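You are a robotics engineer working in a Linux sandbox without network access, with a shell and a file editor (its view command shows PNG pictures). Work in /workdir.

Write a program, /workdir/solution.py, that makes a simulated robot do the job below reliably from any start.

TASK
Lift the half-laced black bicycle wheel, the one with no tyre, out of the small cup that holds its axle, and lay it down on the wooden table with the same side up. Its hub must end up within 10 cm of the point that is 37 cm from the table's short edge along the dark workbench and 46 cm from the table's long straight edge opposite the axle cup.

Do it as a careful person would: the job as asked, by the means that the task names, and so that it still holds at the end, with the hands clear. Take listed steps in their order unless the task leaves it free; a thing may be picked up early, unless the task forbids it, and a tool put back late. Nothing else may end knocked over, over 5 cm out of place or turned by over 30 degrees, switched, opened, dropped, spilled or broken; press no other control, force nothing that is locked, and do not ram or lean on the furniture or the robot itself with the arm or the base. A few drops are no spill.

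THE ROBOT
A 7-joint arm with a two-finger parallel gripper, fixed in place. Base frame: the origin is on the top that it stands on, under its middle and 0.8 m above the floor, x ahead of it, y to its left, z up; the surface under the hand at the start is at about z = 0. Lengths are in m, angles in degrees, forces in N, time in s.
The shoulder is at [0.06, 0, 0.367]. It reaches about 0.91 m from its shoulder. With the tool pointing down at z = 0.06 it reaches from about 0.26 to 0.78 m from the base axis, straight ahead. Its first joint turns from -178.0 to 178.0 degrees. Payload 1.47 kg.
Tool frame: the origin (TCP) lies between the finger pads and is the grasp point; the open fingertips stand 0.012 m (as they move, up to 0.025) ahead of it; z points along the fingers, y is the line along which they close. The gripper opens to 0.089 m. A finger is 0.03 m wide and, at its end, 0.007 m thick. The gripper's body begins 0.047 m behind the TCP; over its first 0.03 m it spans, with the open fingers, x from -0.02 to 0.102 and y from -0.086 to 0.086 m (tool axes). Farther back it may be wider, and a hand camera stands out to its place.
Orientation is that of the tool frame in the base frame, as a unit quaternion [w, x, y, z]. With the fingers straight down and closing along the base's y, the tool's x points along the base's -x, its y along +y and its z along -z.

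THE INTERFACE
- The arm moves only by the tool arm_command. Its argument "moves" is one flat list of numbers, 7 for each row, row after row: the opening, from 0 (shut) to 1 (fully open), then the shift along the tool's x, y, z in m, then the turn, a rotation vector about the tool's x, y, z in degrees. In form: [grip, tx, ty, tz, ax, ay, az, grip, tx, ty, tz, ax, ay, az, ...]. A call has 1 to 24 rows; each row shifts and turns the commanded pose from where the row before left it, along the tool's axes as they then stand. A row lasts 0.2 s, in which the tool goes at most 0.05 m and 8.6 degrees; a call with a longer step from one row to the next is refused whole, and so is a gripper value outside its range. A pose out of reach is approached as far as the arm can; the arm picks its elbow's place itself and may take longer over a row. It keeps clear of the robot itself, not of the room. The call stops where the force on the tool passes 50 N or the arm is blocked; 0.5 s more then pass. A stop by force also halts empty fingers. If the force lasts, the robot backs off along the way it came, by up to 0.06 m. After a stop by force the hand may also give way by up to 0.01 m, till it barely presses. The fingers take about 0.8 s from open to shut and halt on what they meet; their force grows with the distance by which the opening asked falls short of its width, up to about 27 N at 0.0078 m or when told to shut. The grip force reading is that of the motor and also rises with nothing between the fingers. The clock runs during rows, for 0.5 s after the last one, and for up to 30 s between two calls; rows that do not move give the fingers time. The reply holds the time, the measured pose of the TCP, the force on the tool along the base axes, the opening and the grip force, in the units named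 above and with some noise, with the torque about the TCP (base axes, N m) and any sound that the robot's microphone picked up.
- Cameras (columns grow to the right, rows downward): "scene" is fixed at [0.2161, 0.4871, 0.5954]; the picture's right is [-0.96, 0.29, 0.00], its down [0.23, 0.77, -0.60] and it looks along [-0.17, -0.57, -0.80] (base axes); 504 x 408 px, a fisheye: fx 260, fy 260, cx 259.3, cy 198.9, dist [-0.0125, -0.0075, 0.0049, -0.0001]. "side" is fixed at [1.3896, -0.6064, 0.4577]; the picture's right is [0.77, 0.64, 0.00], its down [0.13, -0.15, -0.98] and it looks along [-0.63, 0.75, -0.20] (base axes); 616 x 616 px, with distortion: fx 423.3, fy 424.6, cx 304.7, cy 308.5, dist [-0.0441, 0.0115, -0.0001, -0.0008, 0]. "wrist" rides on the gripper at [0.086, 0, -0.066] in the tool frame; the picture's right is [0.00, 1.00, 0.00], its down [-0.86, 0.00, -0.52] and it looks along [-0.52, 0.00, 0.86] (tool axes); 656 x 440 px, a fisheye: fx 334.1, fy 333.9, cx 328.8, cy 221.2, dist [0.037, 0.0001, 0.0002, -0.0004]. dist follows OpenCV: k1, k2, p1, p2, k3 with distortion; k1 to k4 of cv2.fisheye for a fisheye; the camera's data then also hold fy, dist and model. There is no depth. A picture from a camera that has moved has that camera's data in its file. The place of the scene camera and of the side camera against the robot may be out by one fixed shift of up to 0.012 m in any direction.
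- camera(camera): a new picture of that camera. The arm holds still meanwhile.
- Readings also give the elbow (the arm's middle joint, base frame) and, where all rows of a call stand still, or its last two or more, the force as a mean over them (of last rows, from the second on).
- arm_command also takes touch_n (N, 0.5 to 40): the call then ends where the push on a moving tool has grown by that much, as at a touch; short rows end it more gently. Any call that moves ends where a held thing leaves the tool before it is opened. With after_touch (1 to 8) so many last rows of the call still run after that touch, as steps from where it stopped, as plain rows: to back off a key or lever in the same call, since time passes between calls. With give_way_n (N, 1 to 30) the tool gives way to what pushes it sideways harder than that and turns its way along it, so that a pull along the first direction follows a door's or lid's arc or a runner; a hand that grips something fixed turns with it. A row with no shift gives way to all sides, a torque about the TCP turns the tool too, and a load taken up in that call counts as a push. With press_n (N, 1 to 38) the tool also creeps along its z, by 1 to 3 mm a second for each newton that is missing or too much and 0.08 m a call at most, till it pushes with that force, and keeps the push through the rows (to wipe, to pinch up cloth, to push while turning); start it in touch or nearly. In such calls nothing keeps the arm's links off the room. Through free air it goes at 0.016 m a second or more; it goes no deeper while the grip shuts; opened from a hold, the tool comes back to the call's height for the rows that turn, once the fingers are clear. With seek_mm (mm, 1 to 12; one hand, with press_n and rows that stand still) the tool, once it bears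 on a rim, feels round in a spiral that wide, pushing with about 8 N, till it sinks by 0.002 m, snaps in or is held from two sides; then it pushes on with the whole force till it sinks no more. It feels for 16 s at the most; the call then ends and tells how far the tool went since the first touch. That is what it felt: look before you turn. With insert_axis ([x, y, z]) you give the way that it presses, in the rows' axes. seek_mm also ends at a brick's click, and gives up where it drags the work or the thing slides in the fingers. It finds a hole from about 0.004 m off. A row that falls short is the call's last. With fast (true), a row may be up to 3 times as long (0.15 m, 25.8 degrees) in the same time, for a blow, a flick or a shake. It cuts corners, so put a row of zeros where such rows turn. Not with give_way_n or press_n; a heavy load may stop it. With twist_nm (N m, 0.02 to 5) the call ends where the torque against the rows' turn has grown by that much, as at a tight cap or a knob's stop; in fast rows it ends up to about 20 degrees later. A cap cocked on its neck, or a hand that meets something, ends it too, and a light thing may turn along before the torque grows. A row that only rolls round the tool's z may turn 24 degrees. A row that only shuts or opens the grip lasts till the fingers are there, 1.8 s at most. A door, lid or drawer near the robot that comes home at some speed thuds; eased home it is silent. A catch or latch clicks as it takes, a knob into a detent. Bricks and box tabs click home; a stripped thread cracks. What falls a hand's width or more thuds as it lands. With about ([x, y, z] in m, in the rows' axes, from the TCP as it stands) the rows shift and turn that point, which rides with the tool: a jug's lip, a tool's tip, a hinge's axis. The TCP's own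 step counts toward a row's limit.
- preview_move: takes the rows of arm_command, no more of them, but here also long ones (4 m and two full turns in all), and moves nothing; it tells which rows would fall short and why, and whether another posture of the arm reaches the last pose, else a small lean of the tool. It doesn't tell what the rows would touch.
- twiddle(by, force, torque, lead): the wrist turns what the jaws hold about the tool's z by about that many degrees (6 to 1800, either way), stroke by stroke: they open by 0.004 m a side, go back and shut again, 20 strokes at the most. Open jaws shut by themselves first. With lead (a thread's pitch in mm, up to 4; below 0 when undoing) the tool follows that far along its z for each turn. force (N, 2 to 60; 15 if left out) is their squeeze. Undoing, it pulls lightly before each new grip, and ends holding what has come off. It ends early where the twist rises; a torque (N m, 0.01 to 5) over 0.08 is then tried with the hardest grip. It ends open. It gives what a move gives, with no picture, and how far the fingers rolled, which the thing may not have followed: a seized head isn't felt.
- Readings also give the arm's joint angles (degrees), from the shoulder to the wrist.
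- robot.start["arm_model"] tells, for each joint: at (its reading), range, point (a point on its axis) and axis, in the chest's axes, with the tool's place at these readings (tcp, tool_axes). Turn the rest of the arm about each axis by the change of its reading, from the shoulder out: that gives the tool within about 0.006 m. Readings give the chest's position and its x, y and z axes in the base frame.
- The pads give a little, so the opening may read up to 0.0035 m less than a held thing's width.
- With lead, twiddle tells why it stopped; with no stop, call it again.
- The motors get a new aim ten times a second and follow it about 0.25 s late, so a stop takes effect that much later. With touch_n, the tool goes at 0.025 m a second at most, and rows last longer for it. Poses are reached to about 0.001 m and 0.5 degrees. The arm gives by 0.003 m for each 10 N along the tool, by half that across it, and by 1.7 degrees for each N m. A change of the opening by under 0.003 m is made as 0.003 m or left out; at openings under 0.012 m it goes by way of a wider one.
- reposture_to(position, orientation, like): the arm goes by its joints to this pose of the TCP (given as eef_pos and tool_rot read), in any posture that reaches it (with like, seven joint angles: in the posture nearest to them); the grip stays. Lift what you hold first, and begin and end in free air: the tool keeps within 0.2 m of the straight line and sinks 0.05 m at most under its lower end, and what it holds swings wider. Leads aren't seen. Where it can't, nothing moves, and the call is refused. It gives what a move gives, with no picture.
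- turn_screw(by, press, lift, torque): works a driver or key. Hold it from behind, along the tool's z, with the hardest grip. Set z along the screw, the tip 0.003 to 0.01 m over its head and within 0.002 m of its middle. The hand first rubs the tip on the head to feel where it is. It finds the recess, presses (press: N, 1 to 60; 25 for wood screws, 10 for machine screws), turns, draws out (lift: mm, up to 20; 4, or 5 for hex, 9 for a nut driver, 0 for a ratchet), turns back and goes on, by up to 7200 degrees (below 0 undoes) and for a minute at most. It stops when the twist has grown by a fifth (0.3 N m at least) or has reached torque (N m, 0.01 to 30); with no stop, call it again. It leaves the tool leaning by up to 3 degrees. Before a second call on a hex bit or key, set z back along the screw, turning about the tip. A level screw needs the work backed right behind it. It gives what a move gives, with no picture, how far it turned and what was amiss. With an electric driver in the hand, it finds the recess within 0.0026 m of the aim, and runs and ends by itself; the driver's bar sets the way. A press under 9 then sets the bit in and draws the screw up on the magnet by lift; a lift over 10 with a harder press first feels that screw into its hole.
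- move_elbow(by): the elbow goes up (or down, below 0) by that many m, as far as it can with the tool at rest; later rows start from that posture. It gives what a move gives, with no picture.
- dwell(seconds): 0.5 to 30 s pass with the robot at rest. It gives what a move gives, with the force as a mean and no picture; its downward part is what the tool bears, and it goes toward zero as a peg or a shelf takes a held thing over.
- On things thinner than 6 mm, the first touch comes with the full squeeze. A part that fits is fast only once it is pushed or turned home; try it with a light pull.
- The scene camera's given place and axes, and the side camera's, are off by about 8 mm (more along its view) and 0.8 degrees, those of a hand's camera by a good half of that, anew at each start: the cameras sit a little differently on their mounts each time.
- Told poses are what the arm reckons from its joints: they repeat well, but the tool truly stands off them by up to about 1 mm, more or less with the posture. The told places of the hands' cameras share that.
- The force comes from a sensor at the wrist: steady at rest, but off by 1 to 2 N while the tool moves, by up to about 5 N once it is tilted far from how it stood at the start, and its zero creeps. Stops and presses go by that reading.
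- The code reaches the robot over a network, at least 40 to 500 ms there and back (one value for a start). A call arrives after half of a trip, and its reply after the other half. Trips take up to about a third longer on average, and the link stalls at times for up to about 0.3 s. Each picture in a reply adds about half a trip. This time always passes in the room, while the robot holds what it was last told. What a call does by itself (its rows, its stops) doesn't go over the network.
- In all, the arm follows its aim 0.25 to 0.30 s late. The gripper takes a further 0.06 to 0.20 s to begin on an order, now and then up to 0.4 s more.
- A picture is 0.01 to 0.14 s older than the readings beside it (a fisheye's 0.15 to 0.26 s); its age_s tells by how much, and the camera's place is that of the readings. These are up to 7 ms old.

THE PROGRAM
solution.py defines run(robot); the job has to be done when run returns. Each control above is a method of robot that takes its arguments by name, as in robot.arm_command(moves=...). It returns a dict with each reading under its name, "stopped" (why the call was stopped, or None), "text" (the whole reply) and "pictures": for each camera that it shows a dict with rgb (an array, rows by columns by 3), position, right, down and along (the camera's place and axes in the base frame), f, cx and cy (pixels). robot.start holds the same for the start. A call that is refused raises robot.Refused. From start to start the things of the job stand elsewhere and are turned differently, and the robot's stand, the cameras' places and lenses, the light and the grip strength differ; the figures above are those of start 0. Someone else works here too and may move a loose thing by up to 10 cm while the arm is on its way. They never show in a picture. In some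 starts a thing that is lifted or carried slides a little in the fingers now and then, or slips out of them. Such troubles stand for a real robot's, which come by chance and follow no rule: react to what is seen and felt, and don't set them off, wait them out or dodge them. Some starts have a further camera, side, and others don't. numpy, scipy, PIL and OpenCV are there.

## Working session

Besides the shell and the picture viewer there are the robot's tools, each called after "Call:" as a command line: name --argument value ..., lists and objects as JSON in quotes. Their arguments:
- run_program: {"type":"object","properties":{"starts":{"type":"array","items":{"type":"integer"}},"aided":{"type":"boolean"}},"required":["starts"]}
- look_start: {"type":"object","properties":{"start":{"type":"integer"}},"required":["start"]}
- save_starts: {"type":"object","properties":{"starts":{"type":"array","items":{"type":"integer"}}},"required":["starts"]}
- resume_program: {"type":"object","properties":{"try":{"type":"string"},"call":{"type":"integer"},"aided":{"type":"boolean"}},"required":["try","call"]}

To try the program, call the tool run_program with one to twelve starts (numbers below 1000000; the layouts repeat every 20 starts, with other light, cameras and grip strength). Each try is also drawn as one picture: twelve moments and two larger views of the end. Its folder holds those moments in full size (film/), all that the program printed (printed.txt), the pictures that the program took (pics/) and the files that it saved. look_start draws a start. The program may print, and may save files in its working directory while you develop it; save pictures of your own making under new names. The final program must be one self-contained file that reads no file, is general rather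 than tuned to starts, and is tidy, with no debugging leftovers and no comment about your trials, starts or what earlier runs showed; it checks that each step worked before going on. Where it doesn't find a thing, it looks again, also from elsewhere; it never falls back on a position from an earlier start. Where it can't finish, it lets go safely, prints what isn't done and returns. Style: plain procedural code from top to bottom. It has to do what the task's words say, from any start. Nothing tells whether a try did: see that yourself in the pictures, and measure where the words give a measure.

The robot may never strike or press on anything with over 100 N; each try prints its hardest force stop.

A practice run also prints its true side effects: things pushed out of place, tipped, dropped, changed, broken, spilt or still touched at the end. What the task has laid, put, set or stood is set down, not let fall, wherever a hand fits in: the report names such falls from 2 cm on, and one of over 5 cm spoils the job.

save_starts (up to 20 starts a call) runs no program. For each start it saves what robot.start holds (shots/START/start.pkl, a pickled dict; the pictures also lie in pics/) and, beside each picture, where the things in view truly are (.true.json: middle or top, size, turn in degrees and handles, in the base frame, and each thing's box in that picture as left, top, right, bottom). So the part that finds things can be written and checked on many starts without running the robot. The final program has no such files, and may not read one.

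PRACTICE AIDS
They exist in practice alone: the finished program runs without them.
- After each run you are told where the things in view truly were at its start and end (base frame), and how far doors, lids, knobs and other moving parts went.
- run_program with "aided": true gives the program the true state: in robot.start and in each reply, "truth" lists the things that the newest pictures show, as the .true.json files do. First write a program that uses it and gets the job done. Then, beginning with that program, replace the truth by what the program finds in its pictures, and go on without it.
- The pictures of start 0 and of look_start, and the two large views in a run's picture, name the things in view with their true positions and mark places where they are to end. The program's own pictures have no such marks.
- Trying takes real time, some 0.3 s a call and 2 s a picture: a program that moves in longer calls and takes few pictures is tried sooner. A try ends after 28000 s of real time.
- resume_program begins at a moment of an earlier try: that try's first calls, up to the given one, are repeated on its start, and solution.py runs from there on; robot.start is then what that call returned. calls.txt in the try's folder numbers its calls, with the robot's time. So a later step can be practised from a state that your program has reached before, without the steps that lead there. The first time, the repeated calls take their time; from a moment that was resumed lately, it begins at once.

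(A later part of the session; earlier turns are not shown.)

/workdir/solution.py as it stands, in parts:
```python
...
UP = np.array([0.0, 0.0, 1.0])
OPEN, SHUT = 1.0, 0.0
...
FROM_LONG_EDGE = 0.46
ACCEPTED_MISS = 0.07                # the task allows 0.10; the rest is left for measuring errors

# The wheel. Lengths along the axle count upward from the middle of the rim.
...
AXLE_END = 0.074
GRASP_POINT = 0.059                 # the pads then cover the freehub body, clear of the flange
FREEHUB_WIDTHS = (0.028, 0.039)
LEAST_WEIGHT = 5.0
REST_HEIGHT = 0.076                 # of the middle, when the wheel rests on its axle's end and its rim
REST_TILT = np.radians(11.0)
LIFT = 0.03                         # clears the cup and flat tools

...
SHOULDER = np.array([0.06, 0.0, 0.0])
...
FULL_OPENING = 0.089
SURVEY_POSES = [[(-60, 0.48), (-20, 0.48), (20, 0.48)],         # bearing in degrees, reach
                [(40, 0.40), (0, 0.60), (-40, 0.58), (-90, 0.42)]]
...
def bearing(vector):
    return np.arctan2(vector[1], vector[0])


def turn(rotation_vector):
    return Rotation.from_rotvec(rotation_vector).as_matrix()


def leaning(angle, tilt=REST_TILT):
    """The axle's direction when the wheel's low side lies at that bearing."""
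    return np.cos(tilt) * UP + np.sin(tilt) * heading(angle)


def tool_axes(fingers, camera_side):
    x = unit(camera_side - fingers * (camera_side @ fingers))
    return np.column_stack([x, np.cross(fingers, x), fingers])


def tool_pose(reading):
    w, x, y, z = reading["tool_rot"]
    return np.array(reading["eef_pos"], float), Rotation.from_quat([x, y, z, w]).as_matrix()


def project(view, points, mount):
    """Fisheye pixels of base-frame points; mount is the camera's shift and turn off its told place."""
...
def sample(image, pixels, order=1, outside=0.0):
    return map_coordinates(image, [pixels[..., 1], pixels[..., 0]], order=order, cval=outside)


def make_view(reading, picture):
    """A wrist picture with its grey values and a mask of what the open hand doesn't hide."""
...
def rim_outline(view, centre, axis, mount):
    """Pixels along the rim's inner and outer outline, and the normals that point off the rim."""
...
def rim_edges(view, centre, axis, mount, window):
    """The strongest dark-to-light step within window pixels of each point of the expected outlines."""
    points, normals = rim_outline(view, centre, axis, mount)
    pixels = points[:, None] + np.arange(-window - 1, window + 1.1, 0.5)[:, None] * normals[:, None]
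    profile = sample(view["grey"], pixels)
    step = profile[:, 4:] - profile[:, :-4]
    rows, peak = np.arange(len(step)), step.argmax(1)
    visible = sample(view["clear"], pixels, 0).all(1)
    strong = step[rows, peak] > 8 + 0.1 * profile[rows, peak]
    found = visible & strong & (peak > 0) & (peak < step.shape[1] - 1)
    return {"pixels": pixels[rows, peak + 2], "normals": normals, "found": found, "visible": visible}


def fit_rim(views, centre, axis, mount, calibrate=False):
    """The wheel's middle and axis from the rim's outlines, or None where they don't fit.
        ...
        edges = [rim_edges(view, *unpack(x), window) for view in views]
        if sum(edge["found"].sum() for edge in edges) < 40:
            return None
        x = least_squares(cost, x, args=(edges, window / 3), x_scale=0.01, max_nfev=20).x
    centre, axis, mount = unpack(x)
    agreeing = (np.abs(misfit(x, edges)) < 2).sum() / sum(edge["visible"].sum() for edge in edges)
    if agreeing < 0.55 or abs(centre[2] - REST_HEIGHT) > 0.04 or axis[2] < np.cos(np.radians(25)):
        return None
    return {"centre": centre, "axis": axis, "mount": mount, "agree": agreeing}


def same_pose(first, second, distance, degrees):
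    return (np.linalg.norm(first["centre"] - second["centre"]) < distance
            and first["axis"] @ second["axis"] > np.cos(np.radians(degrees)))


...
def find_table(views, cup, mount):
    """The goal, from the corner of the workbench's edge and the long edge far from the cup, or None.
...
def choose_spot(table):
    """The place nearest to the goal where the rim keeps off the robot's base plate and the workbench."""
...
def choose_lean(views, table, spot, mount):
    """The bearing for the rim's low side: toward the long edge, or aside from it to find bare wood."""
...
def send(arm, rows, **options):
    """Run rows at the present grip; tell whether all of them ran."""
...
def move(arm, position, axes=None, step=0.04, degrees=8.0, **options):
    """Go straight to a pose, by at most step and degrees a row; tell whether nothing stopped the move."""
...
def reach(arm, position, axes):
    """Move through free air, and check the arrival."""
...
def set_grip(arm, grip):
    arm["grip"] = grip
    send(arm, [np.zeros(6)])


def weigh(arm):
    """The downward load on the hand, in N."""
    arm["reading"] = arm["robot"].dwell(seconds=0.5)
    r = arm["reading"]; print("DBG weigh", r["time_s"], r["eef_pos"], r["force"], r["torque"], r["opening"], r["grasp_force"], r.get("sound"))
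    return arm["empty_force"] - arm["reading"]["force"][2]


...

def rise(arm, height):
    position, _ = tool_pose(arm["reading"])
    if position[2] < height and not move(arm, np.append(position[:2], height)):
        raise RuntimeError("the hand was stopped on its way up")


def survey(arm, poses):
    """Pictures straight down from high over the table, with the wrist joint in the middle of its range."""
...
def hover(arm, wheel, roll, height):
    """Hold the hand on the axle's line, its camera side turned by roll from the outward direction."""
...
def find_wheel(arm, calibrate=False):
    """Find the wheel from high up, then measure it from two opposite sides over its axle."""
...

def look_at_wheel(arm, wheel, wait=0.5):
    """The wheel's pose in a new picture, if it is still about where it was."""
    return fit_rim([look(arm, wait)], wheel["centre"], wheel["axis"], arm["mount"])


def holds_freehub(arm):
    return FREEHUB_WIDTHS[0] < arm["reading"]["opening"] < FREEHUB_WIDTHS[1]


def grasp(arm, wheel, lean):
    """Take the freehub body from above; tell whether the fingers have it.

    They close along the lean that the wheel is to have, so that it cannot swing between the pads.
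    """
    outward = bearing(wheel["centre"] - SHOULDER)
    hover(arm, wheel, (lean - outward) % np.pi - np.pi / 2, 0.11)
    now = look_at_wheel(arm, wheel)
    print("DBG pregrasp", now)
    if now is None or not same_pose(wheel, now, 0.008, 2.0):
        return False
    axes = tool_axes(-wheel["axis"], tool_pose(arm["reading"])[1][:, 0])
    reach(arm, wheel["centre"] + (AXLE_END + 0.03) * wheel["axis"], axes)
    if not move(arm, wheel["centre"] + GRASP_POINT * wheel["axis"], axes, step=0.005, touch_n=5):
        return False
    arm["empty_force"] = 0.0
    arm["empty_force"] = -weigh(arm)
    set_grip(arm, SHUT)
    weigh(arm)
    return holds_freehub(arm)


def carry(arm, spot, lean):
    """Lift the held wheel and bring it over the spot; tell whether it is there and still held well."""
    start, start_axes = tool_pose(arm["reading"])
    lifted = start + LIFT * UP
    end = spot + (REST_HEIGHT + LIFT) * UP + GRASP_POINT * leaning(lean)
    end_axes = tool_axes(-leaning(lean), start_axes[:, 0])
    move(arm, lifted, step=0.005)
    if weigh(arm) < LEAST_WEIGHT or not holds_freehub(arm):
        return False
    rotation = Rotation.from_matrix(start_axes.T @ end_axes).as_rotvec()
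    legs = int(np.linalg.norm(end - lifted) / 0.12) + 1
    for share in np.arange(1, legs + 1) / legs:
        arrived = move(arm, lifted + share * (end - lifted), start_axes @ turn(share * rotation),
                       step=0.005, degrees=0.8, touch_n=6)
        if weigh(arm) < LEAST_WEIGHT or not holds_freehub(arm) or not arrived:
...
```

```bash
cd /workdir && cp solution.py my/v1.py && python - <<'EOF'
s=open('solution.py').read()
def rep(a,b):
    global s
    assert s.count(a)==1,(s.count(a),a)
    s=s.replace(a,b)

rep('''ACCEPTED_MISS = 0.07                # the task allows 0.10; the rest is left for measuring errors
''','''ACCEPTED_MISS = 0.075               # the task allows 0.10; the rest is left for measuring errors
ATTEMPTS = 10
''')
rep('''FREEHUB_WIDTHS = (0.028, 0.039)
LEAST_WEIGHT = 5.0
REST_HEIGHT = 0.076                 # of the middle, when the wheel rests on its axle's end and its rim
REST_TILT = np.radians(11.0)
''','''FREEHUB_FOOT = 0.034                # where the brass meets the black flange
FREEHUB_RADIUS = 0.0165
FREEHUB_WIDTHS = (0.028, 0.039)     # openings that the gripper may read on it
MOST_SLIDE = 0.008
LEAST_WEIGHT = 5.0
REST_HEIGHT = 0.076                 # of the middle, when the wheel rests on its axle's end and its rim
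REST_TILT = np.radians(10.0)        # rounded down, so that the axle's end lands before the rim
''')
rep('''    """The strongest dark-to-light step within window pixels of each point of the expected outlines."""
    points, normals = rim_outline(view, centre, axis, mount)
    pixels = points[:, None] + np.arange(-window - 1, window + 1.1, 0.5)[:, None] * normals[:, None]
''','''    """The strongest dark-to-light step within window pixels of each point of the expected outlines."""
    points, normals = rim_outline(view, centre, axis, mount)
    offsets = np.arange(-window - 1, window + 1.1, 0.5)
    pixels = points[:, None] + offsets[:, None] * normals[:, None]
''')
rep('''    return {"pixels": pixels[rows, peak + 2], "normals": normals, "found": found, "visible": visible}
''','''    return {"pixels": pixels[rows, peak + 2], "offsets": offsets[peak + 2], "normals": normals,
            "found": found, "visible": visible}
''')
rep('''    return {"centre": centre, "axis": axis, "mount": mount, "agree": agreeing}


def same_pose(first, second, distance, degrees):
    return (np.linalg.norm(first["centre"] - second["centre"]) < distance
            and first["axis"] @ second["axis"] > np.cos(np.radians(degrees)))
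''','''    print("DBG agree", agreeing)
    return {"centre": centre, "axis": axis, "mount": mount}


def shows_rim(view, wheel, mount):
    """Whether the picture has the rim's outlines where the wheel's pose puts them."""
    edges = rim_edges(view, wheel["centre"], wheel["axis"], mount, 8)
    close = edges["found"] & (np.abs(edges["offsets"]) < 3)
    print("DBG shows", close.sum(), edges["visible"].sum(), np.percentile(np.abs(edges["offsets"][edges["visible"]]), [50, 75]))
    return close.sum() > max(20, 0.55 * edges["visible"].sum())


def same_pose(first, second):
    return (np.linalg.norm(first["centre"] - second["centre"]) < 0.004
            and first["axis"] @ second["axis"] > np.cos(np.radians(1.0)))


def slide_in_fingers(view, reading, mount):
    """How much lower than planned the hub sits in the fingers, from the step between brass and black."""
    position, axes = tool_pose(reading)
    depths = np.arange(0.0, 0.075, 0.001)
    facing = np.stack(np.meshgrid([FREEHUB_RADIUS], np.linspace(-0.007, 0.007, 9), depths), -1)[:, 0]
    red_over_blue = view["rgb"][..., 0].astype(float) - view["rgb"][..., 2]
    brass = sample(red_over_blue, project(view, position + facing @ axes.T, mount)).mean(0)
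    step = np.convolve(brass, np.repeat([-1, 1], 10), "valid")
    print("DBG slide", round(depths[step.argmax() + 10] - (GRASP_POINT - FREEHUB_FOOT), 4), round(step.max() / 10, 1), round(step[np.abs(np.arange(len(step)) - step.argmax()) > 12].max() / 10, 1))
    return depths[step.argmax() + 10] - (GRASP_POINT - FREEHUB_FOOT)
''')
i=s.index('def weigh(arm):'); j=s.index('def rise(arm')
s=s[:i]+'''def steady_force(arm):
    arm["reading"] = arm["robot"].dwell(seconds=0.5)
    r = arm["reading"]; print("DBG weigh", r["time_s"], r["eef_pos"], r["force"], r["torque"], r["opening"], r["grasp_force"], r.get("sound"))
    return np.array(arm["reading"]["force"], float)


def weigh(arm):
    """The downward and the sideways load on the hand, in N."""
    load = steady_force(arm) - arm["empty_force"]
    return -load[2], np.linalg.norm(load[:2])


def look(arm, wait=0.5):
    arm["reading"] = arm["robot"].dwell(seconds=wait)
    return make_view(arm["reading"], arm["robot"].camera(camera="wrist")["pictures"]["wrist"])


'''+s[j:]
i=s.index('def look_at_wheel(')
s=s[:i]+'''def holds_freehub(arm):
    """Whether the opening and the picture both tell that the pads lie on the freehub body."""
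    if not FREEHUB_WIDTHS[0] < arm["reading"]["opening"] < FREEHUB_WIDTHS[1]:
        return False
    view = look(arm)
    return slide_in_fingers(view, arm["reading"], arm["mount"]) < MOST_SLIDE


def grasp(arm, wheel, lean):
    """Take the freehub body from above; tell whether the fingers have it.

    They close along the lean that the wheel is to have, so that it cannot swing between the pads.
    """
    outward = bearing(wheel["centre"] - SHOULDER)
    hover(arm, wheel, (lean - outward) % np.pi - np.pi / 2, 0.11)
    if not shows_rim(look(arm), wheel, arm["mount"]):
        return False
    axes = tool_axes(-wheel["axis"], tool_pose(arm["reading"])[1][:, 0])
    reach(arm, wheel["centre"] + (AXLE_END + 0.03) * wheel["axis"], axes)
    if not move(arm, wheel["centre"] + GRASP_POINT * wheel["axis"], axes, step=0.005, touch_n=5):
        return False
    arm["empty_force"] = steady_force(arm)
    set_grip(arm, SHUT)
    return holds_freehub(arm)


def carry(arm, spot, lean):
    """Draw the wheel up along its axle and bring it over the spot; tell whether it hangs there, held well."""
    position, axes = tool_pose(arm["reading"])
    move(arm, position - LIFT * axes[:, 2], step=0.005)
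    end = spot + REST_HEIGHT * UP + (GRASP_POINT + LIFT) * leaning(lean)
    end_axes = tool_axes(-leaning(lean), axes[:, 0])
    for _ in range(15):
        weight, push = weigh(arm)
        if weight < LEAST_WEIGHT or push > 4 or not holds_freehub(arm):
            return False
        position, axes = tool_pose(arm["reading"])
        distance = np.linalg.norm(end - position)
        if distance < 0.005:
            return True
        share = min(1.0, 0.115 / distance)
        rotation = Rotation.from_matrix(axes.T @ end_axes).as_rotvec()
        move(arm, position + share * (end - position), axes @ turn(share * rotation),
             step=0.005, degrees=0.8, touch_n=6)
    return False


def set_down(arm):
    """Lower the hand along the axle until it no longer bears the wheel."""
    if weigh(arm)[0] > LEAST_WEIGHT:
        position, axes = tool_pose(arm["reading"])
        way = position[2] - (REST_HEIGHT + GRASP_POINT - 0.012)
        move(arm, position + way * axes[:, 2], step=0.002, touch_n=4)
    for _ in range(20):
        weight, _ = weigh(arm)
        if weight < 1.0:
            return
        send(arm, [[0, 0, 0.0005 + 0.00025 * weight, 0, 0, 0]])
    raise RuntimeError("the table did not take the wheel's weight")


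def let_go(arm):
    """Set down what is held, open and draw back along the axle.

    The fingers open only a little at first, so that they calm the nearly balanced wheel.
    """
    if arm["grip"] == SHUT:
        set_down(arm)
        if arm["reading"]["opening"] > 0.01:
            set_grip(arm, min(OPEN, (arm["reading"]["opening"] + 0.005) / FULL_OPENING))
            arm["reading"] = arm["robot"].dwell(seconds=2)
    set_grip(arm, OPEN)
    position, axes = tool_pose(arm["reading"])
    if arm["reading"]["opening"] < 0.08 or not move(arm, position - 0.06 * axes[:, 2], step=0.01):
        raise RuntimeError("the hand did not come free of the wheel")
    rise(arm, 0.35)


def wait_for_rest(arm, wheel):
    """The wheel's pose once pictures some seconds apart agree, or None if it isn't seen there at rest."""
    calm = 0
    for _ in range(15):
        before, wheel = wheel, fit_rim([look(arm, wait=2)], wheel["centre"], wheel["axis"], arm["mount"])
        print("DBG rest", wheel)
        if wheel is None:
            return None
        calm = calm + 1 if same_pose(before, wheel) else 0
        if calm == 3:
            return wheel
    return None


def lies_at(wheel, goal):
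    """Whether the wheel rests on its axle's end and its rim, with the hub near the goal."""
    return (np.linalg.norm((wheel["centre"] - goal)[:2]) < ACCEPTED_MISS
            and abs(wheel["centre"][2] - REST_HEIGHT) < 0.01
            and abs(np.arccos(wheel["axis"][2]) - REST_TILT) < np.radians(3))


def move_wheel(arm):
    """Do the job; give the hub's measured distance from the goal."""
    wheel, views = find_wheel(arm, calibrate=True)
    table = find_table(views, wheel["centre"], arm["mount"])
    if table is None:
        views += survey(arm, SURVEY_POSES[1])
        table = find_table(views, wheel["centre"], arm["mount"])
    if table is None:
        raise RuntimeError("the table's edges were not found")
    spot = choose_spot(table)
    print("DBG table", table, spot)

    for _ in range(ATTEMPTS):
        lean = choose_lean(views, table, spot, arm["mount"])
        print("DBG lean", np.degrees(lean), table["score"], table["goal"], spot)
        carried = grasp(arm, wheel, lean) and carry(arm, spot, lean)
        let_go(arm)
        if carried:
            wheel = (wait_for_rest(arm, {"centre": spot + REST_HEIGHT * UP, "axis": leaning(lean)})
                     or wait_for_rest(arm, find_wheel(arm)[0]))
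            if wheel is not None and lies_at(wheel, table["goal"]):
                return np.linalg.norm((wheel["centre"] - table["goal"])[:2])
        print("The wheel is not at its place yet; looking for it again.")
        wheel, views = find_wheel(arm)
    raise RuntimeError(f"{ATTEMPTS} attempts did not bring it there")


def run(robot):
    arm = {"robot": robot, "reading": robot.start, "grip": OPEN, "mount": np.zeros(6), "empty_force": np.zeros(3)}
    try:
        miss = move_wheel(arm)
        print(f"Done: the wheel lies on the table, its hub {100 * miss:.1f} cm from the goal.")
        return
    except (RuntimeError, robot.Refused) as trouble:
        print(f"Not done: the wheel is not known to lie at its place, because {trouble}.")
    try:
        let_go(arm)
    except (RuntimeError, robot.Refused) as trouble:
        print(f"The hand may not be clear, because {trouble}.")
'''
open('solution.py','w').write(s)
EOF
python -c "import solution"; cp solution.py my/dev.py
```

```text
(no output)
```

Call:
run_program --starts '[36,41,42,43,44,45,46,47]'

```text
start 36: the program ran to its end; ended at 139 s after 81 calls; force stops 0; side effects: none; picture: runs/008_start36/film.png
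truly, at the start (base frame, m): bicycle wheel middle [0.69, 0.221, 0.077], turned -64.0 degrees; lacing table top [0.262, 0.007, 0.0], turned -45.0 degrees
truly, at the end (base frame, m): bicycle wheel middle [0.526, -0.069, 0.074], turned -69.0 degrees; lacing table top [0.262, 0.007, 0.0], turned -45.0 degrees
BG weigh 55.8 [0.6225, 0.1094, 0.1631] [0.0, 0.1, -8.4] [-0.09, 0.08, 0.0] 0.0349 27.6 None
DBG slide -0.005 16.8 6.5
DBG stop stopped in row 20: the force on the tool changed by as much as was asked; the commanded pose now lies on the row's line, as far along as the tool got [0.5767, 0.0298, 0.1639] [0.1, 0.0, -9.0] 0.034
DBG weigh 63.5 [0.5766, 0.0302, 0.1632] [0.1, -0.1, -8.5] [-0.05, 0.09, 0.01] 0.034 27.9 None
DBG slide 0.002 18.2 6.1
DBG weigh 71.9 [0.5207, -0.0709, 0.1656] [0.0, 0.2, -8.4] [-0.09, 0.08, -0.01] 0.034 28.2 None
DBG slide 0.001 17.2 8.2
DBG weigh 77.2 [0.504, -0.1003, 0.1632] [0.3, 0.1, -8.6] [-0.08, 0.11, 0.0] 0.034 28.0 None
DBG slide 0.001 17.6 7.7
DBG weigh 80.0 [0.5041, -0.1003, 0.1632] [0.2, 0.1, -8.6] [-0.08, 0.1, 0.0] 0.034 27.6 None
DBG stop stopped in row 16: the force on the tool changed by as much as was asked; the commanded pose now lies on the row's line, as far along as the tool got [0.507, -0.0972, 0.1387] [0.1, 0.1, -8.3] 0.034
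DBG weigh 85.2 [0.5063, -0.0974, 0.1388] [0.0, -0.2, -8.1] [-0.07, 0.1, -0.03] 0.034 28.6 None
DBG weigh 87.4 [0.5066, -0.0973, 0.1387] [-0.4, -1.1, 0.0] [-0.03, 0.03, 0.02] 0.034 28.0 None
DBG rest None
DBG agree 0.9195876288659793
DBG rough {'centre': array([ 0.52748492, -0.06890052,  0.07523506]), 'axis': array([0.04408594, 0.17423022, 0.98371757]), 'mount': array([ 0.00089716, -0.0031266 ,  0.00831026,  0.00743801, -0.0114824 ,
        0.00150141])}
DBG agree 0.8825100133511349
DBG fine {'centre': array([ 0.52777452, -0.06909422,  0.0741734 ]), 'axis': array([0.04833729, 0.17533042, 0.9833223 ]), 'mount': array([ 0.00089716, -0.0031266 ,  0.00831026,  0.00743801, -0.0114824 ,
        0.00150141])}
DBG agree 0.9
DBG rest {'centre': array([ 0.52475821, -0.06902652,  0.07394256]), 'axis': array([0.03987032, 0.17565859, 0.98364344]), 'mount': array([ 0.00089716, -0.0031266 ,  0.00831026,  0.00743801, -0.0114824 ,
        0.00150141])}
DBG agree 0.8923076923076924
DBG rest {'centre': array([ 0.52379061, -0.06926343,  0.07384752]), 'axis': array([0.03735949, 0.17514757, 0.98383311]), 'mount': array([ 0.00089716, -0.0031266 ,  0.00831026,  0.00743801, -0.0114824 ,
        0.00150141])}
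DBG agree 0.9076923076923077
DBG rest {'centre': array([ 0.52393997, -0.07085059,  0.07418581]), 'axis': array([0.03751012, 0.17034535, 0.98467023]), 'mount': array([ 0.00089716, -0.0031266 ,  0.00831026,  0.00743801, -0.0114824 ,
        0.00150141])}
Done: the wheel lies on the table, its hub 2.2 cm from the goal.

start 41: the program ran to its end; ended at 101 s after 66 calls; force stops 0; side effects: none; picture: runs/008_start41/film.png
truly, at the start (base frame, m): bicycle wheel middle [0.69, 0.15, 0.077], turned -64.0 degrees; lacing table top [0.262, -0.064, 0.0], turned -45.0 degrees
truly, at the end (base frame, m): bicycle wheel middle [0.513, -0.159, 0.074], turned -64.0 degrees; lacing table top [0.262, -0.064, 0.0], turned -45.0 degrees
 weigh 37.6 [0.6818, 0.1439, 0.1349] [-0.1, -0.1, 0.1] [0.02, -0.01, 0.0] 0.0888 0.1 None
DBG slide -0.003 15.6 7.8
DBG weigh 43.2 [0.6771, 0.1397, 0.1631] [-0.1, -0.2, -8.7] [-0.02, 0.07, 0.0] 0.0348 27.9 None
DBG slide -0.003 15.6 6.3
DBG weigh 50.9 [0.6218, 0.0405, 0.1651] [-0.2, -0.1, -8.5] [-0.05, 0.05, -0.01] 0.0348 28.4 None
DBG slide -0.003 16.0 6.4
DBG weigh 58.5 [0.5658, -0.0592, 0.1642] [0.1, 0.0, -8.4] [-0.04, 0.1, 0.0] 0.0348 28.0 None
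DBG slide -0.003 15.4 6.7
DBG weigh 66.0 [0.509, -0.1587, 0.1642] [-0.1, 0.1, -8.6] [-0.05, 0.07, 0.0] 0.0348 28.0 None
DBG slide 0.005 13.5 12.9
DBG weigh 69.5 [0.5023, -0.1697, 0.1636] [-0.1, 0.0, -8.8] [-0.04, 0.06, 0.0] 0.0348 27.7 None
DBG slide -0.01 14.9 14.2
DBG weigh 71.7 [0.5023, -0.1697, 0.1636] [-0.1, 0.1, -8.7] [-0.05, 0.05, -0.01] 0.0348 28.1 None
DBG stop stopped in row 19: the force on the tool changed by as much as was asked; the commanded pose now lies on the row's line, as far along as the tool got [0.5067, -0.1656, 0.1323] [-0.4, 0.1, -8.0] 0.0348
DBG weigh 77.3 [0.5066, -0.1658, 0.1324] [-0.1, 0.0, -8.7] [-0.05, 0.05, 0.0] 0.0348 28.0 None
DBG weigh 79.1 [0.5066, -0.1663, 0.1321] [-0.3, -0.8, -1.0] [-0.06, -0.04, 0.01] 0.0348 27.7 None
DBG weigh 81.0 [0.5067, -0.1657, 0.1323] [-0.7, -1.6, 2.5] [-0.08, 0.02, 0.0] 0.0348 28.2 None
DBG agree 0.9784172661870504
DBG rest {'centre': array([ 0.51266893, -0.16129886,  0.07278319]), 'axis': array([-0.14906529, -0.11632676,  0.98196111]), 'mount': array([ 6.53915320e-04,  2.23421421e-03, -4.49237638e-05, -3.02755326e-03,
        6.19824389e-03, -1.63018499e-03])}
DBG agree 0.9712230215827338
DBG rest {'centre': array([ 0.51269716, -0.16090756,  0.07285634]), 'axis': array([-0.1487303 , -0.11499373,  0.9821689 ]), 'mount': array([ 6.53915320e-04,  2.23421421e-03, -4.49237638e-05, -3.02755326e-03,
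        6.19824389e-03, -1.63018499e-03])}
DBG agree 0.9714285714285714
DBG rest {'centre': array([ 0.51152011, -0.16021354,  0.07288545]), 'axis': array([-0.15247849, -0.11294527,  0.9818318 ]), 'mount': array([ 6.53915320e-04,  2.23421421e-03, -4.49237638e-05, -3.02755326e-03,
        6.19824389e-03, -1.63018499e-03])}
DBG agree 0.9712230215827338
DBG rest {'centre': array([ 0.51224896, -0.16005509,  0.0728804 ]), 'axis': array([-0.14999959, -0.11257475,  0.9822561 ]), 'mount': array([ 6.53915320e-04,  2.23421421e-03, -4.49237638e-05, -3.02755326e-03,
        6.19824389e-03, -1.63018499e-03])}
Done: the wheel lies on the table, its hub 0.1 cm from the goal.

start 42: the program ran to its end; ended at 101 s after 66 calls; force stops 0; side effects: none; picture: runs/008_start42/film.png
truly, at the start (base frame, m): bicycle wheel middle [0.655, 0.185, 0.077], turned -64.0 degrees; lacing table top [0.226, -0.028, 0.0], turned -45.0 degrees; bottle cap middle [0.056, 0.382, 0.089], turned -45.0 degrees; nipple dish middle [0.127, 0.283, 0.011], turned -45.0 degrees; oil bottle middle [0.056, 0.382, 0.047], turned -45.0 degrees; spoke box lid middle [0.135, 0.503, 0.058], turned to 115.0 degrees (shut 0.0, open 150.0); spoke box middle [0.109, 0.477, 0.015], turned -45.0 degrees; spare spoke middle [0.099, 0.467, 0.005], turned -139.0 degrees; spare spoke middle [0.106, 0.474, 0.005], turned -139.0 degrees; spare spoke middle [0.113, 0.481, 0.005], turned -139.0 degrees; spare spoke middle [0.12, 0.488, 0.005], turned -139.0 degrees
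truly, at the end (base frame, m): bicycle wheel middle [0.501, -0.12, 0.074], turned -65.0 degrees; lacing table top [0.226, -0.028, 0.0], turned -45.0 degrees
truly, parts that move: spoke box lid turns from 0 (shut) to 150 (open) degrees: 115 at the start, 115 to 115 on the way, 115 at the end
one
DBG slide 0.001 18.3 13.0
DBG weigh 44.5 [0.6433, 0.1734, 0.1648] [0.3, -0.1, -8.7] [-0.04, 0.1, 0.01] 0.0348 27.8 None
DBG slide -0.006 17.9 8.3
DBG weigh 51.9 [0.5916, 0.0694, 0.1644] [0.5, 0.4, -8.6] [-0.13, 0.14, 0.0] 0.0348 27.9 None
DBG slide 0.002 15.7 13.6
DBG stop stopped in row 3: the force on the tool changed by as much as was asked; the commanded pose now lies on the row's line, as far along as the tool got [0.5886, 0.064, 0.1643] [0.6, -0.3, -8.6] 0.034
DBG weigh 55.4 [0.5887, 0.0642, 0.1645] [0.7, -0.1, -8.4] [-0.06, 0.15, 0.03] 0.034 25.8 None
DBG slide 0.001 16.4 6.4
DBG weigh 63.0 [0.5367, -0.0389, 0.1636] [0.4, 0.2, -8.4] [-0.11, 0.11, 0.0] 0.034 25.6 None
DBG slide -0.006 17.0 14.4
DBG weigh 69.8 [0.4908, -0.128, 0.163] [0.4, 0.1, -8.7] [-0.09, 0.12, 0.0] 0.034 25.8 None
DBG slide -0.005 17.2 13.6
DBG weigh 72.1 [0.4908, -0.128, 0.163] [0.4, 0.1, -8.8] [-0.07, 0.11, 0.01] 0.034 25.8 None
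DBG stop stopped in row 15: the force on the tool changed by as much as was asked; the commanded pose now lies on the row's line, as far along as the tool got [0.494, -0.1247, 0.1393] [0.5, 0.1, -8.4] 0.034
DBG weigh 76.7 [0.4944, -0.125, 0.1395] [0.1, 0.1, -9.1] [-0.07, 0.05, 0.01] 0.034 25.1 None
DBG weigh 78.6 [0.4946, -0.1253, 0.1393] [0.1, -0.4, -1.2] [-0.1, 0.0, 0.01] 0.034 26.0 None
DBG weigh 80.5 [0.4947, -0.1255, 0.1393] [-0.3, 0.0, 2.5] [-0.05, 0.06, 0.01] 0.034 25.6 None
DBG agree 0.9708029197080292
DBG rest {'centre': array([ 0.49943082, -0.1233021 ,  0.07305645]), 'axis': array([-0.11400293, -0.15468836,  0.98136377]), 'mount': array([ 0.0029755 , -0.00071716, -0.00623766,  0.00223348,  0.00685472,
        0.00132089])}
DBG agree 0.9632352941176471
DBG rest {'centre': array([ 0.49891779, -0.12228216,  0.0730729 ]), 'axis': array([-0.1151835 , -0.15143386,  0.98173344]), 'mount': array([ 0.0029755 , -0.00071716, -0.00623766,  0.00223348,  0.00685472,
        0.00132089])}
DBG agree 0.9558823529411765
DBG rest {'centre': array([ 0.49927229, -0.12211995,  0.07309029]), 'axis': array([-0.11381636, -0.15064877,  0.98201364]), 'mount': array([ 0.0029755 , -0.00071716, -0.00623766,  0.00223348,  0.00685472,
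        0.00132089])}
DBG agree 0.9635036496350365
DBG rest {'centre': array([ 0.49945581, -0.12264795,  0.07313056]), 'axis': array([-0.11376215, -0.15265044,  0.98171076]), 'mount': array([ 0.0029755 , -0.00071716, -0.00623766,  0.00223348,  0.00685472,
        0.00132089])}
Done: the wheel lies on the table, its hub 2.1 cm from the goal.

start 43: the program ran to its end; ended at 148 s after 81 calls; force stops 0; side effects: none; picture: runs/008_start43/film.png
truly, at the start (base frame, m): bicycle wheel middle [0.69, 0.15, 0.077], turned -64.0 degrees; lacing table top [0.262, -0.064, 0.0], turned -45.0 degrees; nipple dish middle [0.163, 0.248, 0.011], turned -45.0 degrees; bottle cap middle [0.092, 0.347, 0.089], turned -45.0 degrees
truly, at the end (base frame, m): bicycle wheel middle [0.527, -0.139, 0.074], turned -68.0 degrees; lacing table top [0.262, -0.064, 0.0], turned -45.0 degrees
.08, -0.02, -0.01] 0.0888 0.0 None
DBG slide -0.006 19.1 7.2
DBG weigh 50.9 [0.6785, 0.1371, 0.1632] [0.1, 0.7, -8.2] [-0.18, 0.08, 0.0] 0.0348 27.8 None
DBG slide 0.0 17.8 9.9
DBG weigh 60.3 [0.621, 0.0385, 0.1627] [0.0, 0.4, -8.5] [-0.14, 0.06, 0.0] 0.0348 28.0 None
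DBG slide 0.0 18.9 13.3
DBG weigh 68.9 [0.5662, -0.0613, 0.1636] [0.0, 0.6, -8.4] [-0.15, 0.06, 0.0] 0.0348 28.0 None
DBG slide -0.007 17.3 8.3
DBG weigh 77.9 [0.5104, -0.1615, 0.1636] [0.2, 0.3, -8.5] [-0.1, 0.08, 0.0] 0.0348 28.0 None
DBG slide -0.007 17.1 7.7
DBG weigh 82.5 [0.5029, -0.1726, 0.1633] [-0.1, 0.7, -8.1] [-0.17, 0.05, -0.01] 0.0348 27.7 None
DBG slide -0.007 16.1 7.2
DBG weigh 85.6 [0.5029, -0.1726, 0.1633] [0.0, 0.7, -8.2] [-0.18, 0.06, -0.01] 0.0348 28.1 None
DBG stop stopped in row 20: the force on the tool changed by as much as was asked; the commanded pose now lies on the row's line, as far along as the tool got [0.5075, -0.1681, 0.1314] [-1.0, 0.7, -5.8] 0.0348
DBG weigh 91.8 [0.5069, -0.1686, 0.1317] [-0.2, 0.3, -8.2] [-0.1, 0.03, -0.01] 0.0348 28.4 None
DBG weigh 94.2 [0.5077, -0.1681, 0.1314] [-0.8, -0.4, -0.3] [-0.16, 0.18, -0.02] 0.0348 27.6 None
DBG rest None
DBG agree 0.9080675422138836
DBG rough {'centre': array([ 0.52666016, -0.13905232,  0.07416185]), 'axis': array([0.04407683, 0.173215  , 0.98389725]), 'mount': array([ 0.0021242 ,  0.00132382, -0.00699461, -0.01092945, -0.00418601,
       -0.01104617])}
DBG agree 0.8973717146433041
DBG fine {'centre': array([ 0.52682801, -0.13920874,  0.07381555]), 'axis': array([0.04901299, 0.17445621, 0.98344433]), 'mount': array([ 0.0021242 ,  0.00132382, -0.00699461, -0.01092945, -0.00418601,
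       -0.01104617])}
DBG agree 0.9117647058823529
DBG rest {'centre': array([ 0.52437308, -0.14150575,  0.07374288]), 'axis': array([0.04187471, 0.16757328, 0.9849699 ]), 'mount': array([ 0.0021242 ,  0.00132382, -0.00699461, -0.01092945, -0.00418601,
       -0.01104617])}
DBG agree 0.9117647058823529
DBG rest {'centre': array([ 0.52405778, -0.14115376,  0.07371291]), 'axis': array([0.04066796, 0.16846692, 0.98486802]), 'mount': array([ 0.0021242 ,  0.00132382, -0.00699461, -0.01092945, -0.00418601,
       -0.01104617])}
DBG agree 0.8970588235294118
DBG rest {'centre': array([ 0.52374144, -0.14158778,  0.07371763]), 'axis': array([0.03973607, 0.16714925, 0.98513054]), 'mount': array([ 0.0021242 ,  0.00132382, -0.00699461, -0.01092945, -0.00418601,
       -0.01104617])}
Done: the wheel lies on the table, its hub 2.3 cm from the goal.

start 44: the program ran to its end; ended at 99 s after 60 calls; force stops 0; side effects: none; picture: runs/008_start44/film.png
truly, at the start (base frame, m): bicycle wheel middle [0.655, 0.115, 0.077], turned -64.0 degrees; lacing table top [0.226, -0.099, 0.0], turned -45.0 degrees
truly, at the end (base frame, m): bicycle wheel middle [0.504, -0.198, 0.074], turned -65.0 degrees; lacing table top [0.226, -0.099, 0.0], turned -45.0 degrees
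090926, -0.71325045,  0.        ]), 'angle': np.float64(5.50651379004211), 'side': -1, 'goal': array([ 0.48076753, -0.19725882,  0.        ])} [ 0.50046369 -0.19378586  0.        ]
DBG lean -134.5 0.7388681991026794 [ 0.48076753 -0.19725882  0.        ] [ 0.50046369 -0.19378586  0.        ]
DBG shows 75 95 [0.5  1.25]
DBG weigh 38.0 [0.6467, 0.1068, 0.1344] [0.3, -0.1, 0.1] [0.01, 0.05, 0.0] 0.0888 0.0 None
DBG slide 0.001 19.3 11.1
DBG weigh 43.7 [0.6421, 0.1026, 0.1639] [0.1, -0.1, -8.7] [-0.05, 0.09, 0.0] 0.0347 28.0 None
DBG slide -0.006 17.6 6.2
DBG weigh 51.5 [0.5895, 0.0005, 0.1642] [0.1, -0.1, -8.7] [-0.05, 0.09, -0.01] 0.0347 27.7 None
DBG slide -0.006 18.2 5.5
DBG weigh 59.2 [0.5396, -0.104, 0.1637] [0.2, -0.2, -8.6] [-0.03, 0.1, 0.0] 0.0347 28.7 None
DBG slide -0.006 16.9 5.4
DBG weigh 67.0 [0.489, -0.2047, 0.1634] [0.2, -0.2, -8.6] [-0.03, 0.1, 0.0] 0.0347 27.9 None
DBG slide -0.006 16.1 7.6
DBG weigh 69.5 [0.489, -0.2047, 0.1634] [0.1, -0.1, -8.7] [-0.05, 0.09, 0.0] 0.0347 27.5 None
DBG stop stopped in row 19: the force on the tool changed by as much as was asked; the commanded pose now lies on the row's line, as far along as the tool got [0.4927, -0.2011, 0.1323] [0.4, 0.0, -8.7] 0.0347
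DBG weigh 75.2 [0.4929, -0.2014, 0.1325] [0.1, -0.2, -8.7] [-0.03, 0.09, 0.0] 0.0347 28.4 None
DBG weigh 77.2 [0.4929, -0.2011, 0.1322] [-0.1, -1.1, -0.4] [-0.08, 0.05, 0.0] 0.0347 28.1 None
DBG agree 0.9626865671641791
DBG rest {'centre': array([ 0.50349223, -0.20315687,  0.07329863]), 'axis': array([-0.08564173, -0.17900606,  0.98011342]), 'mount': array([-0.0004343 , -0.00113306, -0.006715  ,  0.00487644, -0.00085377,
        0.00225114])}
DBG agree 0.9626865671641791
DBG rest {'centre': array([ 0.50324745, -0.20198742,  0.07346915]), 'axis': array([-0.08642133, -0.17482511,  0.98079944]), 'mount': array([-0.0004343 , -0.00113306, -0.006715  ,  0.00487644, -0.00085377,
        0.00225114])}
DBG agree 0.9703703703703703
DBG rest {'centre': array([ 0.50299015, -0.20140078,  0.07351872]), 'axis': array([-0.08707955, -0.17318277,  0.98103256]), 'mount': array([-0.0004343 , -0.00113306, -0.006715  ,  0.00487644, -0.00085377,
        0.00225114])}
DBG agree 0.9632352941176471
DBG rest {'centre': array([ 0.50243076, -0.20085125,  0.07368456]), 'axis': array([-0.08919806, -0.17123128,  0.98118477]), 'mount': array([-0.0004343 , -0.00113306, -0.006715  ,  0.00487644, -0.00085377,
        0.00225114])}
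Done: the wheel lies on the table, its hub 2.2 cm from the goal.

start 45: the program ran to its end; ended at 102 s after 66 calls; force stops 0; side effects: none; picture: runs/008_start45/film.png
truly, at the start (base frame, m): bicycle wheel middle [0.69, 0.15, 0.077], turned -64.0 degrees; lacing table top [0.262, -0.064, 0.0], turned -45.0 degrees; nipple dish middle [0.163, 0.248, 0.011], turned -45.0 degrees; bottle cap middle [0.092, 0.347, 0.089], turned -45.0 degrees
truly, at the end (base frame, m): bicycle wheel middle [0.514, -0.163, 0.074], turned -64.0 degrees; lacing table top [0.262, -0.064, 0.0], turned -45.0 degrees
[ 0.51223729 -0.16083681  0.        ] [ 0.51223729 -0.16083681  0.        ]
DBG shows 78 87 [0.5 0.5]
DBG weigh 36.9 [0.6806, 0.1425, 0.135] [-0.5, 0.2, -0.3] [-0.03, -0.08, -0.01] 0.0889 0.0 None
DBG slide -0.005 22.4 8.9
DBG weigh 42.9 [0.6757, 0.138, 0.1642] [-0.2, 0.2, -8.5] [-0.1, 0.05, 0.0] 0.0348 27.8 None
DBG slide -0.005 19.8 5.5
DBG weigh 50.5 [0.6199, 0.0391, 0.1641] [0.0, 0.4, -8.8] [-0.11, 0.08, 0.0] 0.0348 28.1 None
DBG slide -0.005 19.6 6.1
DBG weigh 58.3 [0.5643, -0.0601, 0.1644] [-0.1, 0.3, -8.6] [-0.1, 0.06, 0.0] 0.0348 28.0 None
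DBG slide -0.006 16.0 6.5
DBG weigh 66.0 [0.5081, -0.1609, 0.1642] [0.0, 0.3, -8.7] [-0.1, 0.08, 0.0] 0.0348 28.2 None
DBG slide -0.005 17.2 6.6
DBG weigh 69.8 [0.5015, -0.1723, 0.1635] [0.1, 0.4, -8.5] [-0.11, 0.08, 0.01] 0.0348 27.6 None
DBG slide -0.006 15.4 7.0
DBG weigh 72.1 [0.5015, -0.1723, 0.1635] [0.0, 0.4, -8.4] [-0.11, 0.07, 0.0] 0.0348 28.0 None
DBG stop stopped in row 19: the force on the tool changed by as much as was asked; the commanded pose now lies on the row's line, as far along as the tool got [0.5055, -0.168, 0.1332] [0.0, 0.1, -8.8] 0.0348
DBG weigh 77.6 [0.5056, -0.1681, 0.1334] [-0.1, 0.1, -8.9] [-0.06, 0.05, 0.01] 0.0348 28.1 None
DBG weigh 79.5 [0.5057, -0.1683, 0.133] [-0.4, -0.5, -1.4] [-0.11, -0.07, -0.01] 0.0348 28.0 None
DBG weigh 81.4 [0.5056, -0.1685, 0.133] [-1.0, -0.1, 2.3] [-0.06, -0.07, 0.0] 0.0348 27.6 None
DBG agree 0.9552238805970149
DBG rest {'centre': array([ 0.5116883 , -0.16501755,  0.0742669 ]), 'axis': array([-0.12794739, -0.13632142,  0.98236752]), 'mount': array([ 0.00395463, -0.00738488,  0.00739158,  0.00286618,  0.00621028,
       -0.00038922])}
DBG agree 0.9555555555555556
DBG rest {'centre': array([ 0.51154212, -0.16513092,  0.07419233]), 'axis': array([-0.12836416, -0.13676559,  0.9822514 ]), 'mount': array([ 0.00395463, -0.00738488,  0.00739158,  0.00286618,  0.00621028,
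       -0.00038922])}
DBG agree 0.9552238805970149
DBG rest {'centre': array([ 0.51100617, -0.16474786,  0.07420209]), 'axis': array([-0.12967693, -0.1356282 ,  0.98223667]), 'mount': array([ 0.00395463, -0.00738488,  0.00739158,  0.00286618,  0.00621028,
       -0.00038922])}
DBG agree 0.9699248120300752
DBG rest {'centre': array([ 0.51170681, -0.16564047,  0.07411398]), 'axis': array([-0.12782222, -0.13820393,  0.98212074]), 'mount': array([ 0.00395463, -0.00738488,  0.00739158,  0.00286618,  0.00621028,
       -0.00038922])}
Done: the wheel lies on the table, its hub 0.5 cm from the goal.

start 46: the program ran to its end; ended at 118 s after 64 calls; force stops 0; side effects: none; picture: runs/008_start46/film.png
truly, at the start (base frame, m): bicycle wheel middle [0.725, 0.115, 0.077], turned -64.0 degrees; lacing table top [0.297, -0.099, 0.0], turned -45.0 degrees
truly, at the end (base frame, m): bicycle wheel middle [0.546, -0.197, 0.074], turned -65.0 degrees; lacing table top [0.297, -0.099, 0.0], turned -45.0 degrees
    ])} [ 0.54924757 -0.19621942  0.        ]
DBG lean -135.0 0.8040100527303692 [ 0.54924757 -0.19621942  0.        ] [ 0.54924757 -0.19621942  0.        ]
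DBG shows 78 95 [0.5 1. ]
DBG weigh 43.9 [0.717, 0.1068, 0.135] [-0.4, 0.1, 0.4] [-0.03, -0.05, -0.01] 0.0887 0.0 None
DBG slide -0.002 15.6 6.2
DBG weigh 51.9 [0.7136, 0.103, 0.1643] [0.0, 0.0, -8.5] [-0.08, 0.08, 0.0] 0.0341 28.2 None
DBG slide 0.002 14.4 7.2
DBG weigh 60.6 [0.658, 0.0029, 0.1636] [0.1, 0.3, -8.6] [-0.11, 0.09, -0.01] 0.0341 27.5 None
DBG slide -0.005 14.2 12.8
DBG weigh 69.0 [0.6009, -0.0956, 0.1642] [-0.4, 0.3, -8.5] [-0.12, 0.02, -0.01] 0.0341 27.8 None
DBG slide -0.005 14.6 12.0
DBG weigh 77.7 [0.5453, -0.1951, 0.1637] [-0.2, 0.5, -8.4] [-0.15, 0.04, -0.01] 0.0341 28.1 None
DBG slide -0.005 16.0 11.6
DBG weigh 82.2 [0.5378, -0.2071, 0.163] [-0.2, 0.6, -8.4] [-0.15, 0.04, -0.02] 0.0341 27.7 None
DBG slide -0.005 17.2 13.5
DBG weigh 85.3 [0.5378, -0.2071, 0.1629] [-0.4, 0.3, -8.4] [-0.11, 0.01, -0.01] 0.0341 27.6 None
DBG stop stopped in row 16: the force on the tool changed by as much as was asked; the commanded pose now lies on the row's line, as far along as the tool got [0.5419, -0.204, 0.1378] [-0.2, 0.2, -8.2] 0.0341
DBG weigh 90.5 [0.5421, -0.2043, 0.138] [-0.4, 0.2, -8.3] [-0.11, 0.01, -0.01] 0.0341 28.0 None
DBG weigh 92.8 [0.5421, -0.2039, 0.138] [-0.7, -0.2, -0.4] [-0.18, -0.03, -0.01] 0.0341 28.2 None
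DBG agree 0.9785714285714285
DBG rest {'centre': array([ 0.54574223, -0.19977477,  0.07312271]), 'axis': array([-0.15412212, -0.1061068 ,  0.98233788]), 'mount': array([ 0.00262868,  0.00156379,  0.00288305, -0.0067218 , -0.00290697,
        0.00089513])}
DBG agree 0.9785714285714285
DBG rest {'centre': array([ 0.54647863, -0.20118197,  0.07303406]), 'axis': array([-0.15209273, -0.11049435,  0.98217045]), 'mount': array([ 0.00262868,  0.00156379,  0.00288305, -0.0067218 , -0.00290697,
        0.00089513])}
DBG agree 0.9785714285714285
DBG rest {'centre': array([ 0.54588706, -0.20068183,  0.07306272]), 'axis': array([-0.15398737, -0.1090579 ,  0.98203578]), 'mount': array([ 0.00262868,  0.00156379,  0.00288305, -0.0067218 , -0.00290697,
        0.00089513])}
DBG agree 0.9714285714285714
DBG rest {'centre': array([ 0.5460058 , -0.20088836,  0.0730092 ]), 'axis': array([-0.15356984, -0.10953897,  0.98204762]), 'mount': array([ 0.00262868,  0.00156379,  0.00288305, -0.0067218 , -0.00290697,
        0.00089513])}
Done: the wheel lies on the table, its hub 0.6 cm from the goal.

start 47: the program ran to its end; ended at 159 s after 95 calls; force stops 0; side effects: none; picture: runs/008_start47/film.png
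truly, at the start (base frame, m): bicycle wheel middle [0.619, 0.15, 0.077], turned -64.0 degrees; lacing table top [0.191, -0.064, 0.0], turned -45.0 degrees
truly, at the end (base frame, m): bicycle wheel middle [0.491, -0.158, 0.074], turned -65.0 degrees; lacing table top [0.191, -0.064, 0.0], turned -45.0 degrees
 0.0769688 ]), 'axis': array([-0.13301642, -0.13420105,  0.98198611]), 'mount': array([ 0.00434408, -0.00527716,  0.00096874, -0.00627119, -0.00602781,
       -0.00913738])}
DBG lean -135.0 0.7320911075916152 [ 0.44258013 -0.16223909  0.        ] [ 0.48689648 -0.15442492  0.        ]
DBG shows 72 92 [0.5 1. ]
DBG weigh 94.5 [0.6111, 0.1408, 0.1353] [0.0, 0.0, 0.0] [0.0, 0.01, 0.01] 0.0883 0.1 None
DBG slide -0.006 23.5 5.6
DBG weigh 101.6 [0.607, 0.1368, 0.1645] [0.2, 0.0, -8.8] [-0.08, 0.1, 0.0] 0.0349 27.7 None
DBG slide -0.006 20.4 4.8
DBG weigh 109.8 [0.5611, 0.0305, 0.1637] [0.0, -0.1, -8.6] [-0.06, 0.08, 0.01] 0.0349 27.8 None
DBG slide -0.006 18.0 5.6
DBG weigh 117.8 [0.5157, -0.0756, 0.1632] [0.0, -0.1, -8.6] [-0.05, 0.08, 0.01] 0.0349 28.1 None
DBG slide -0.006 18.9 4.9
DBG weigh 125.3 [0.4766, -0.1659, 0.1633] [0.0, 0.1, -8.4] [-0.08, 0.08, 0.0] 0.0349 27.6 None
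DBG slide -0.006 18.7 4.7
DBG weigh 128.0 [0.4766, -0.1659, 0.1633] [-0.1, 0.1, -8.5] [-0.09, 0.08, 0.0] 0.0349 27.7 None
DBG stop stopped in row 19: the force on the tool changed by as much as was asked; the commanded pose now lies on the row's line, as far along as the tool got [0.4808, -0.1621, 0.1332] [-0.1, 0.0, -8.0] 0.0349
DBG weigh 133.6 [0.4806, -0.1625, 0.1332] [0.3, 0.0, -7.6] [-0.04, 0.01, 0.02] 0.0349 27.4 None
DBG weigh 135.8 [0.4807, -0.1624, 0.1329] [-1.0, -1.4, -0.2] [-0.16, 0.12, 0.01] 0.0349 28.1 None
DBG agree 0.9694656488549618
DBG rest {'centre': array([ 0.49114982, -0.16251437,  0.07345946]), 'axis': array([-0.07660472, -0.17572178,  0.98145482]), 'mount': array([ 0.00434408, -0.00527716,  0.00096874, -0.00627119, -0.00602781,
       -0.00913738])}
DBG agree 0.9694656488549618
DBG rest {'centre': array([ 0.49078517, -0.16258716,  0.07346715]), 'axis': array([-0.07787175, -0.17608285,  0.98129039]), 'mount': array([ 0.00434408, -0.00527716,  0.00096874, -0.00627119, -0.00602781,
       -0.00913738])}
DBG agree 0.9701492537313433
DBG rest {'centre': array([ 0.49166961, -0.16373513,  0.07333977]), 'axis': array([-0.07527781, -0.17995133,  0.98079089]), 'mount': array([ 0.00434408, -0.00527716,  0.00096874, -0.00627119, -0.00602781,
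       -0.00913738])}
DBG agree 0.9699248120300752
DBG rest {'centre': array([ 0.49217092, -0.16312721,  0.07330459]), 'axis': array([-0.07313204, -0.1781059 ,  0.98128996]), 'mount': array([ 0.00434408, -0.00527716,  0.00096874, -0.00627119, -0.00602781,
       -0.00913738])}
Done: the wheel lies on the table, its hub 5.0 cm from the goal.
```

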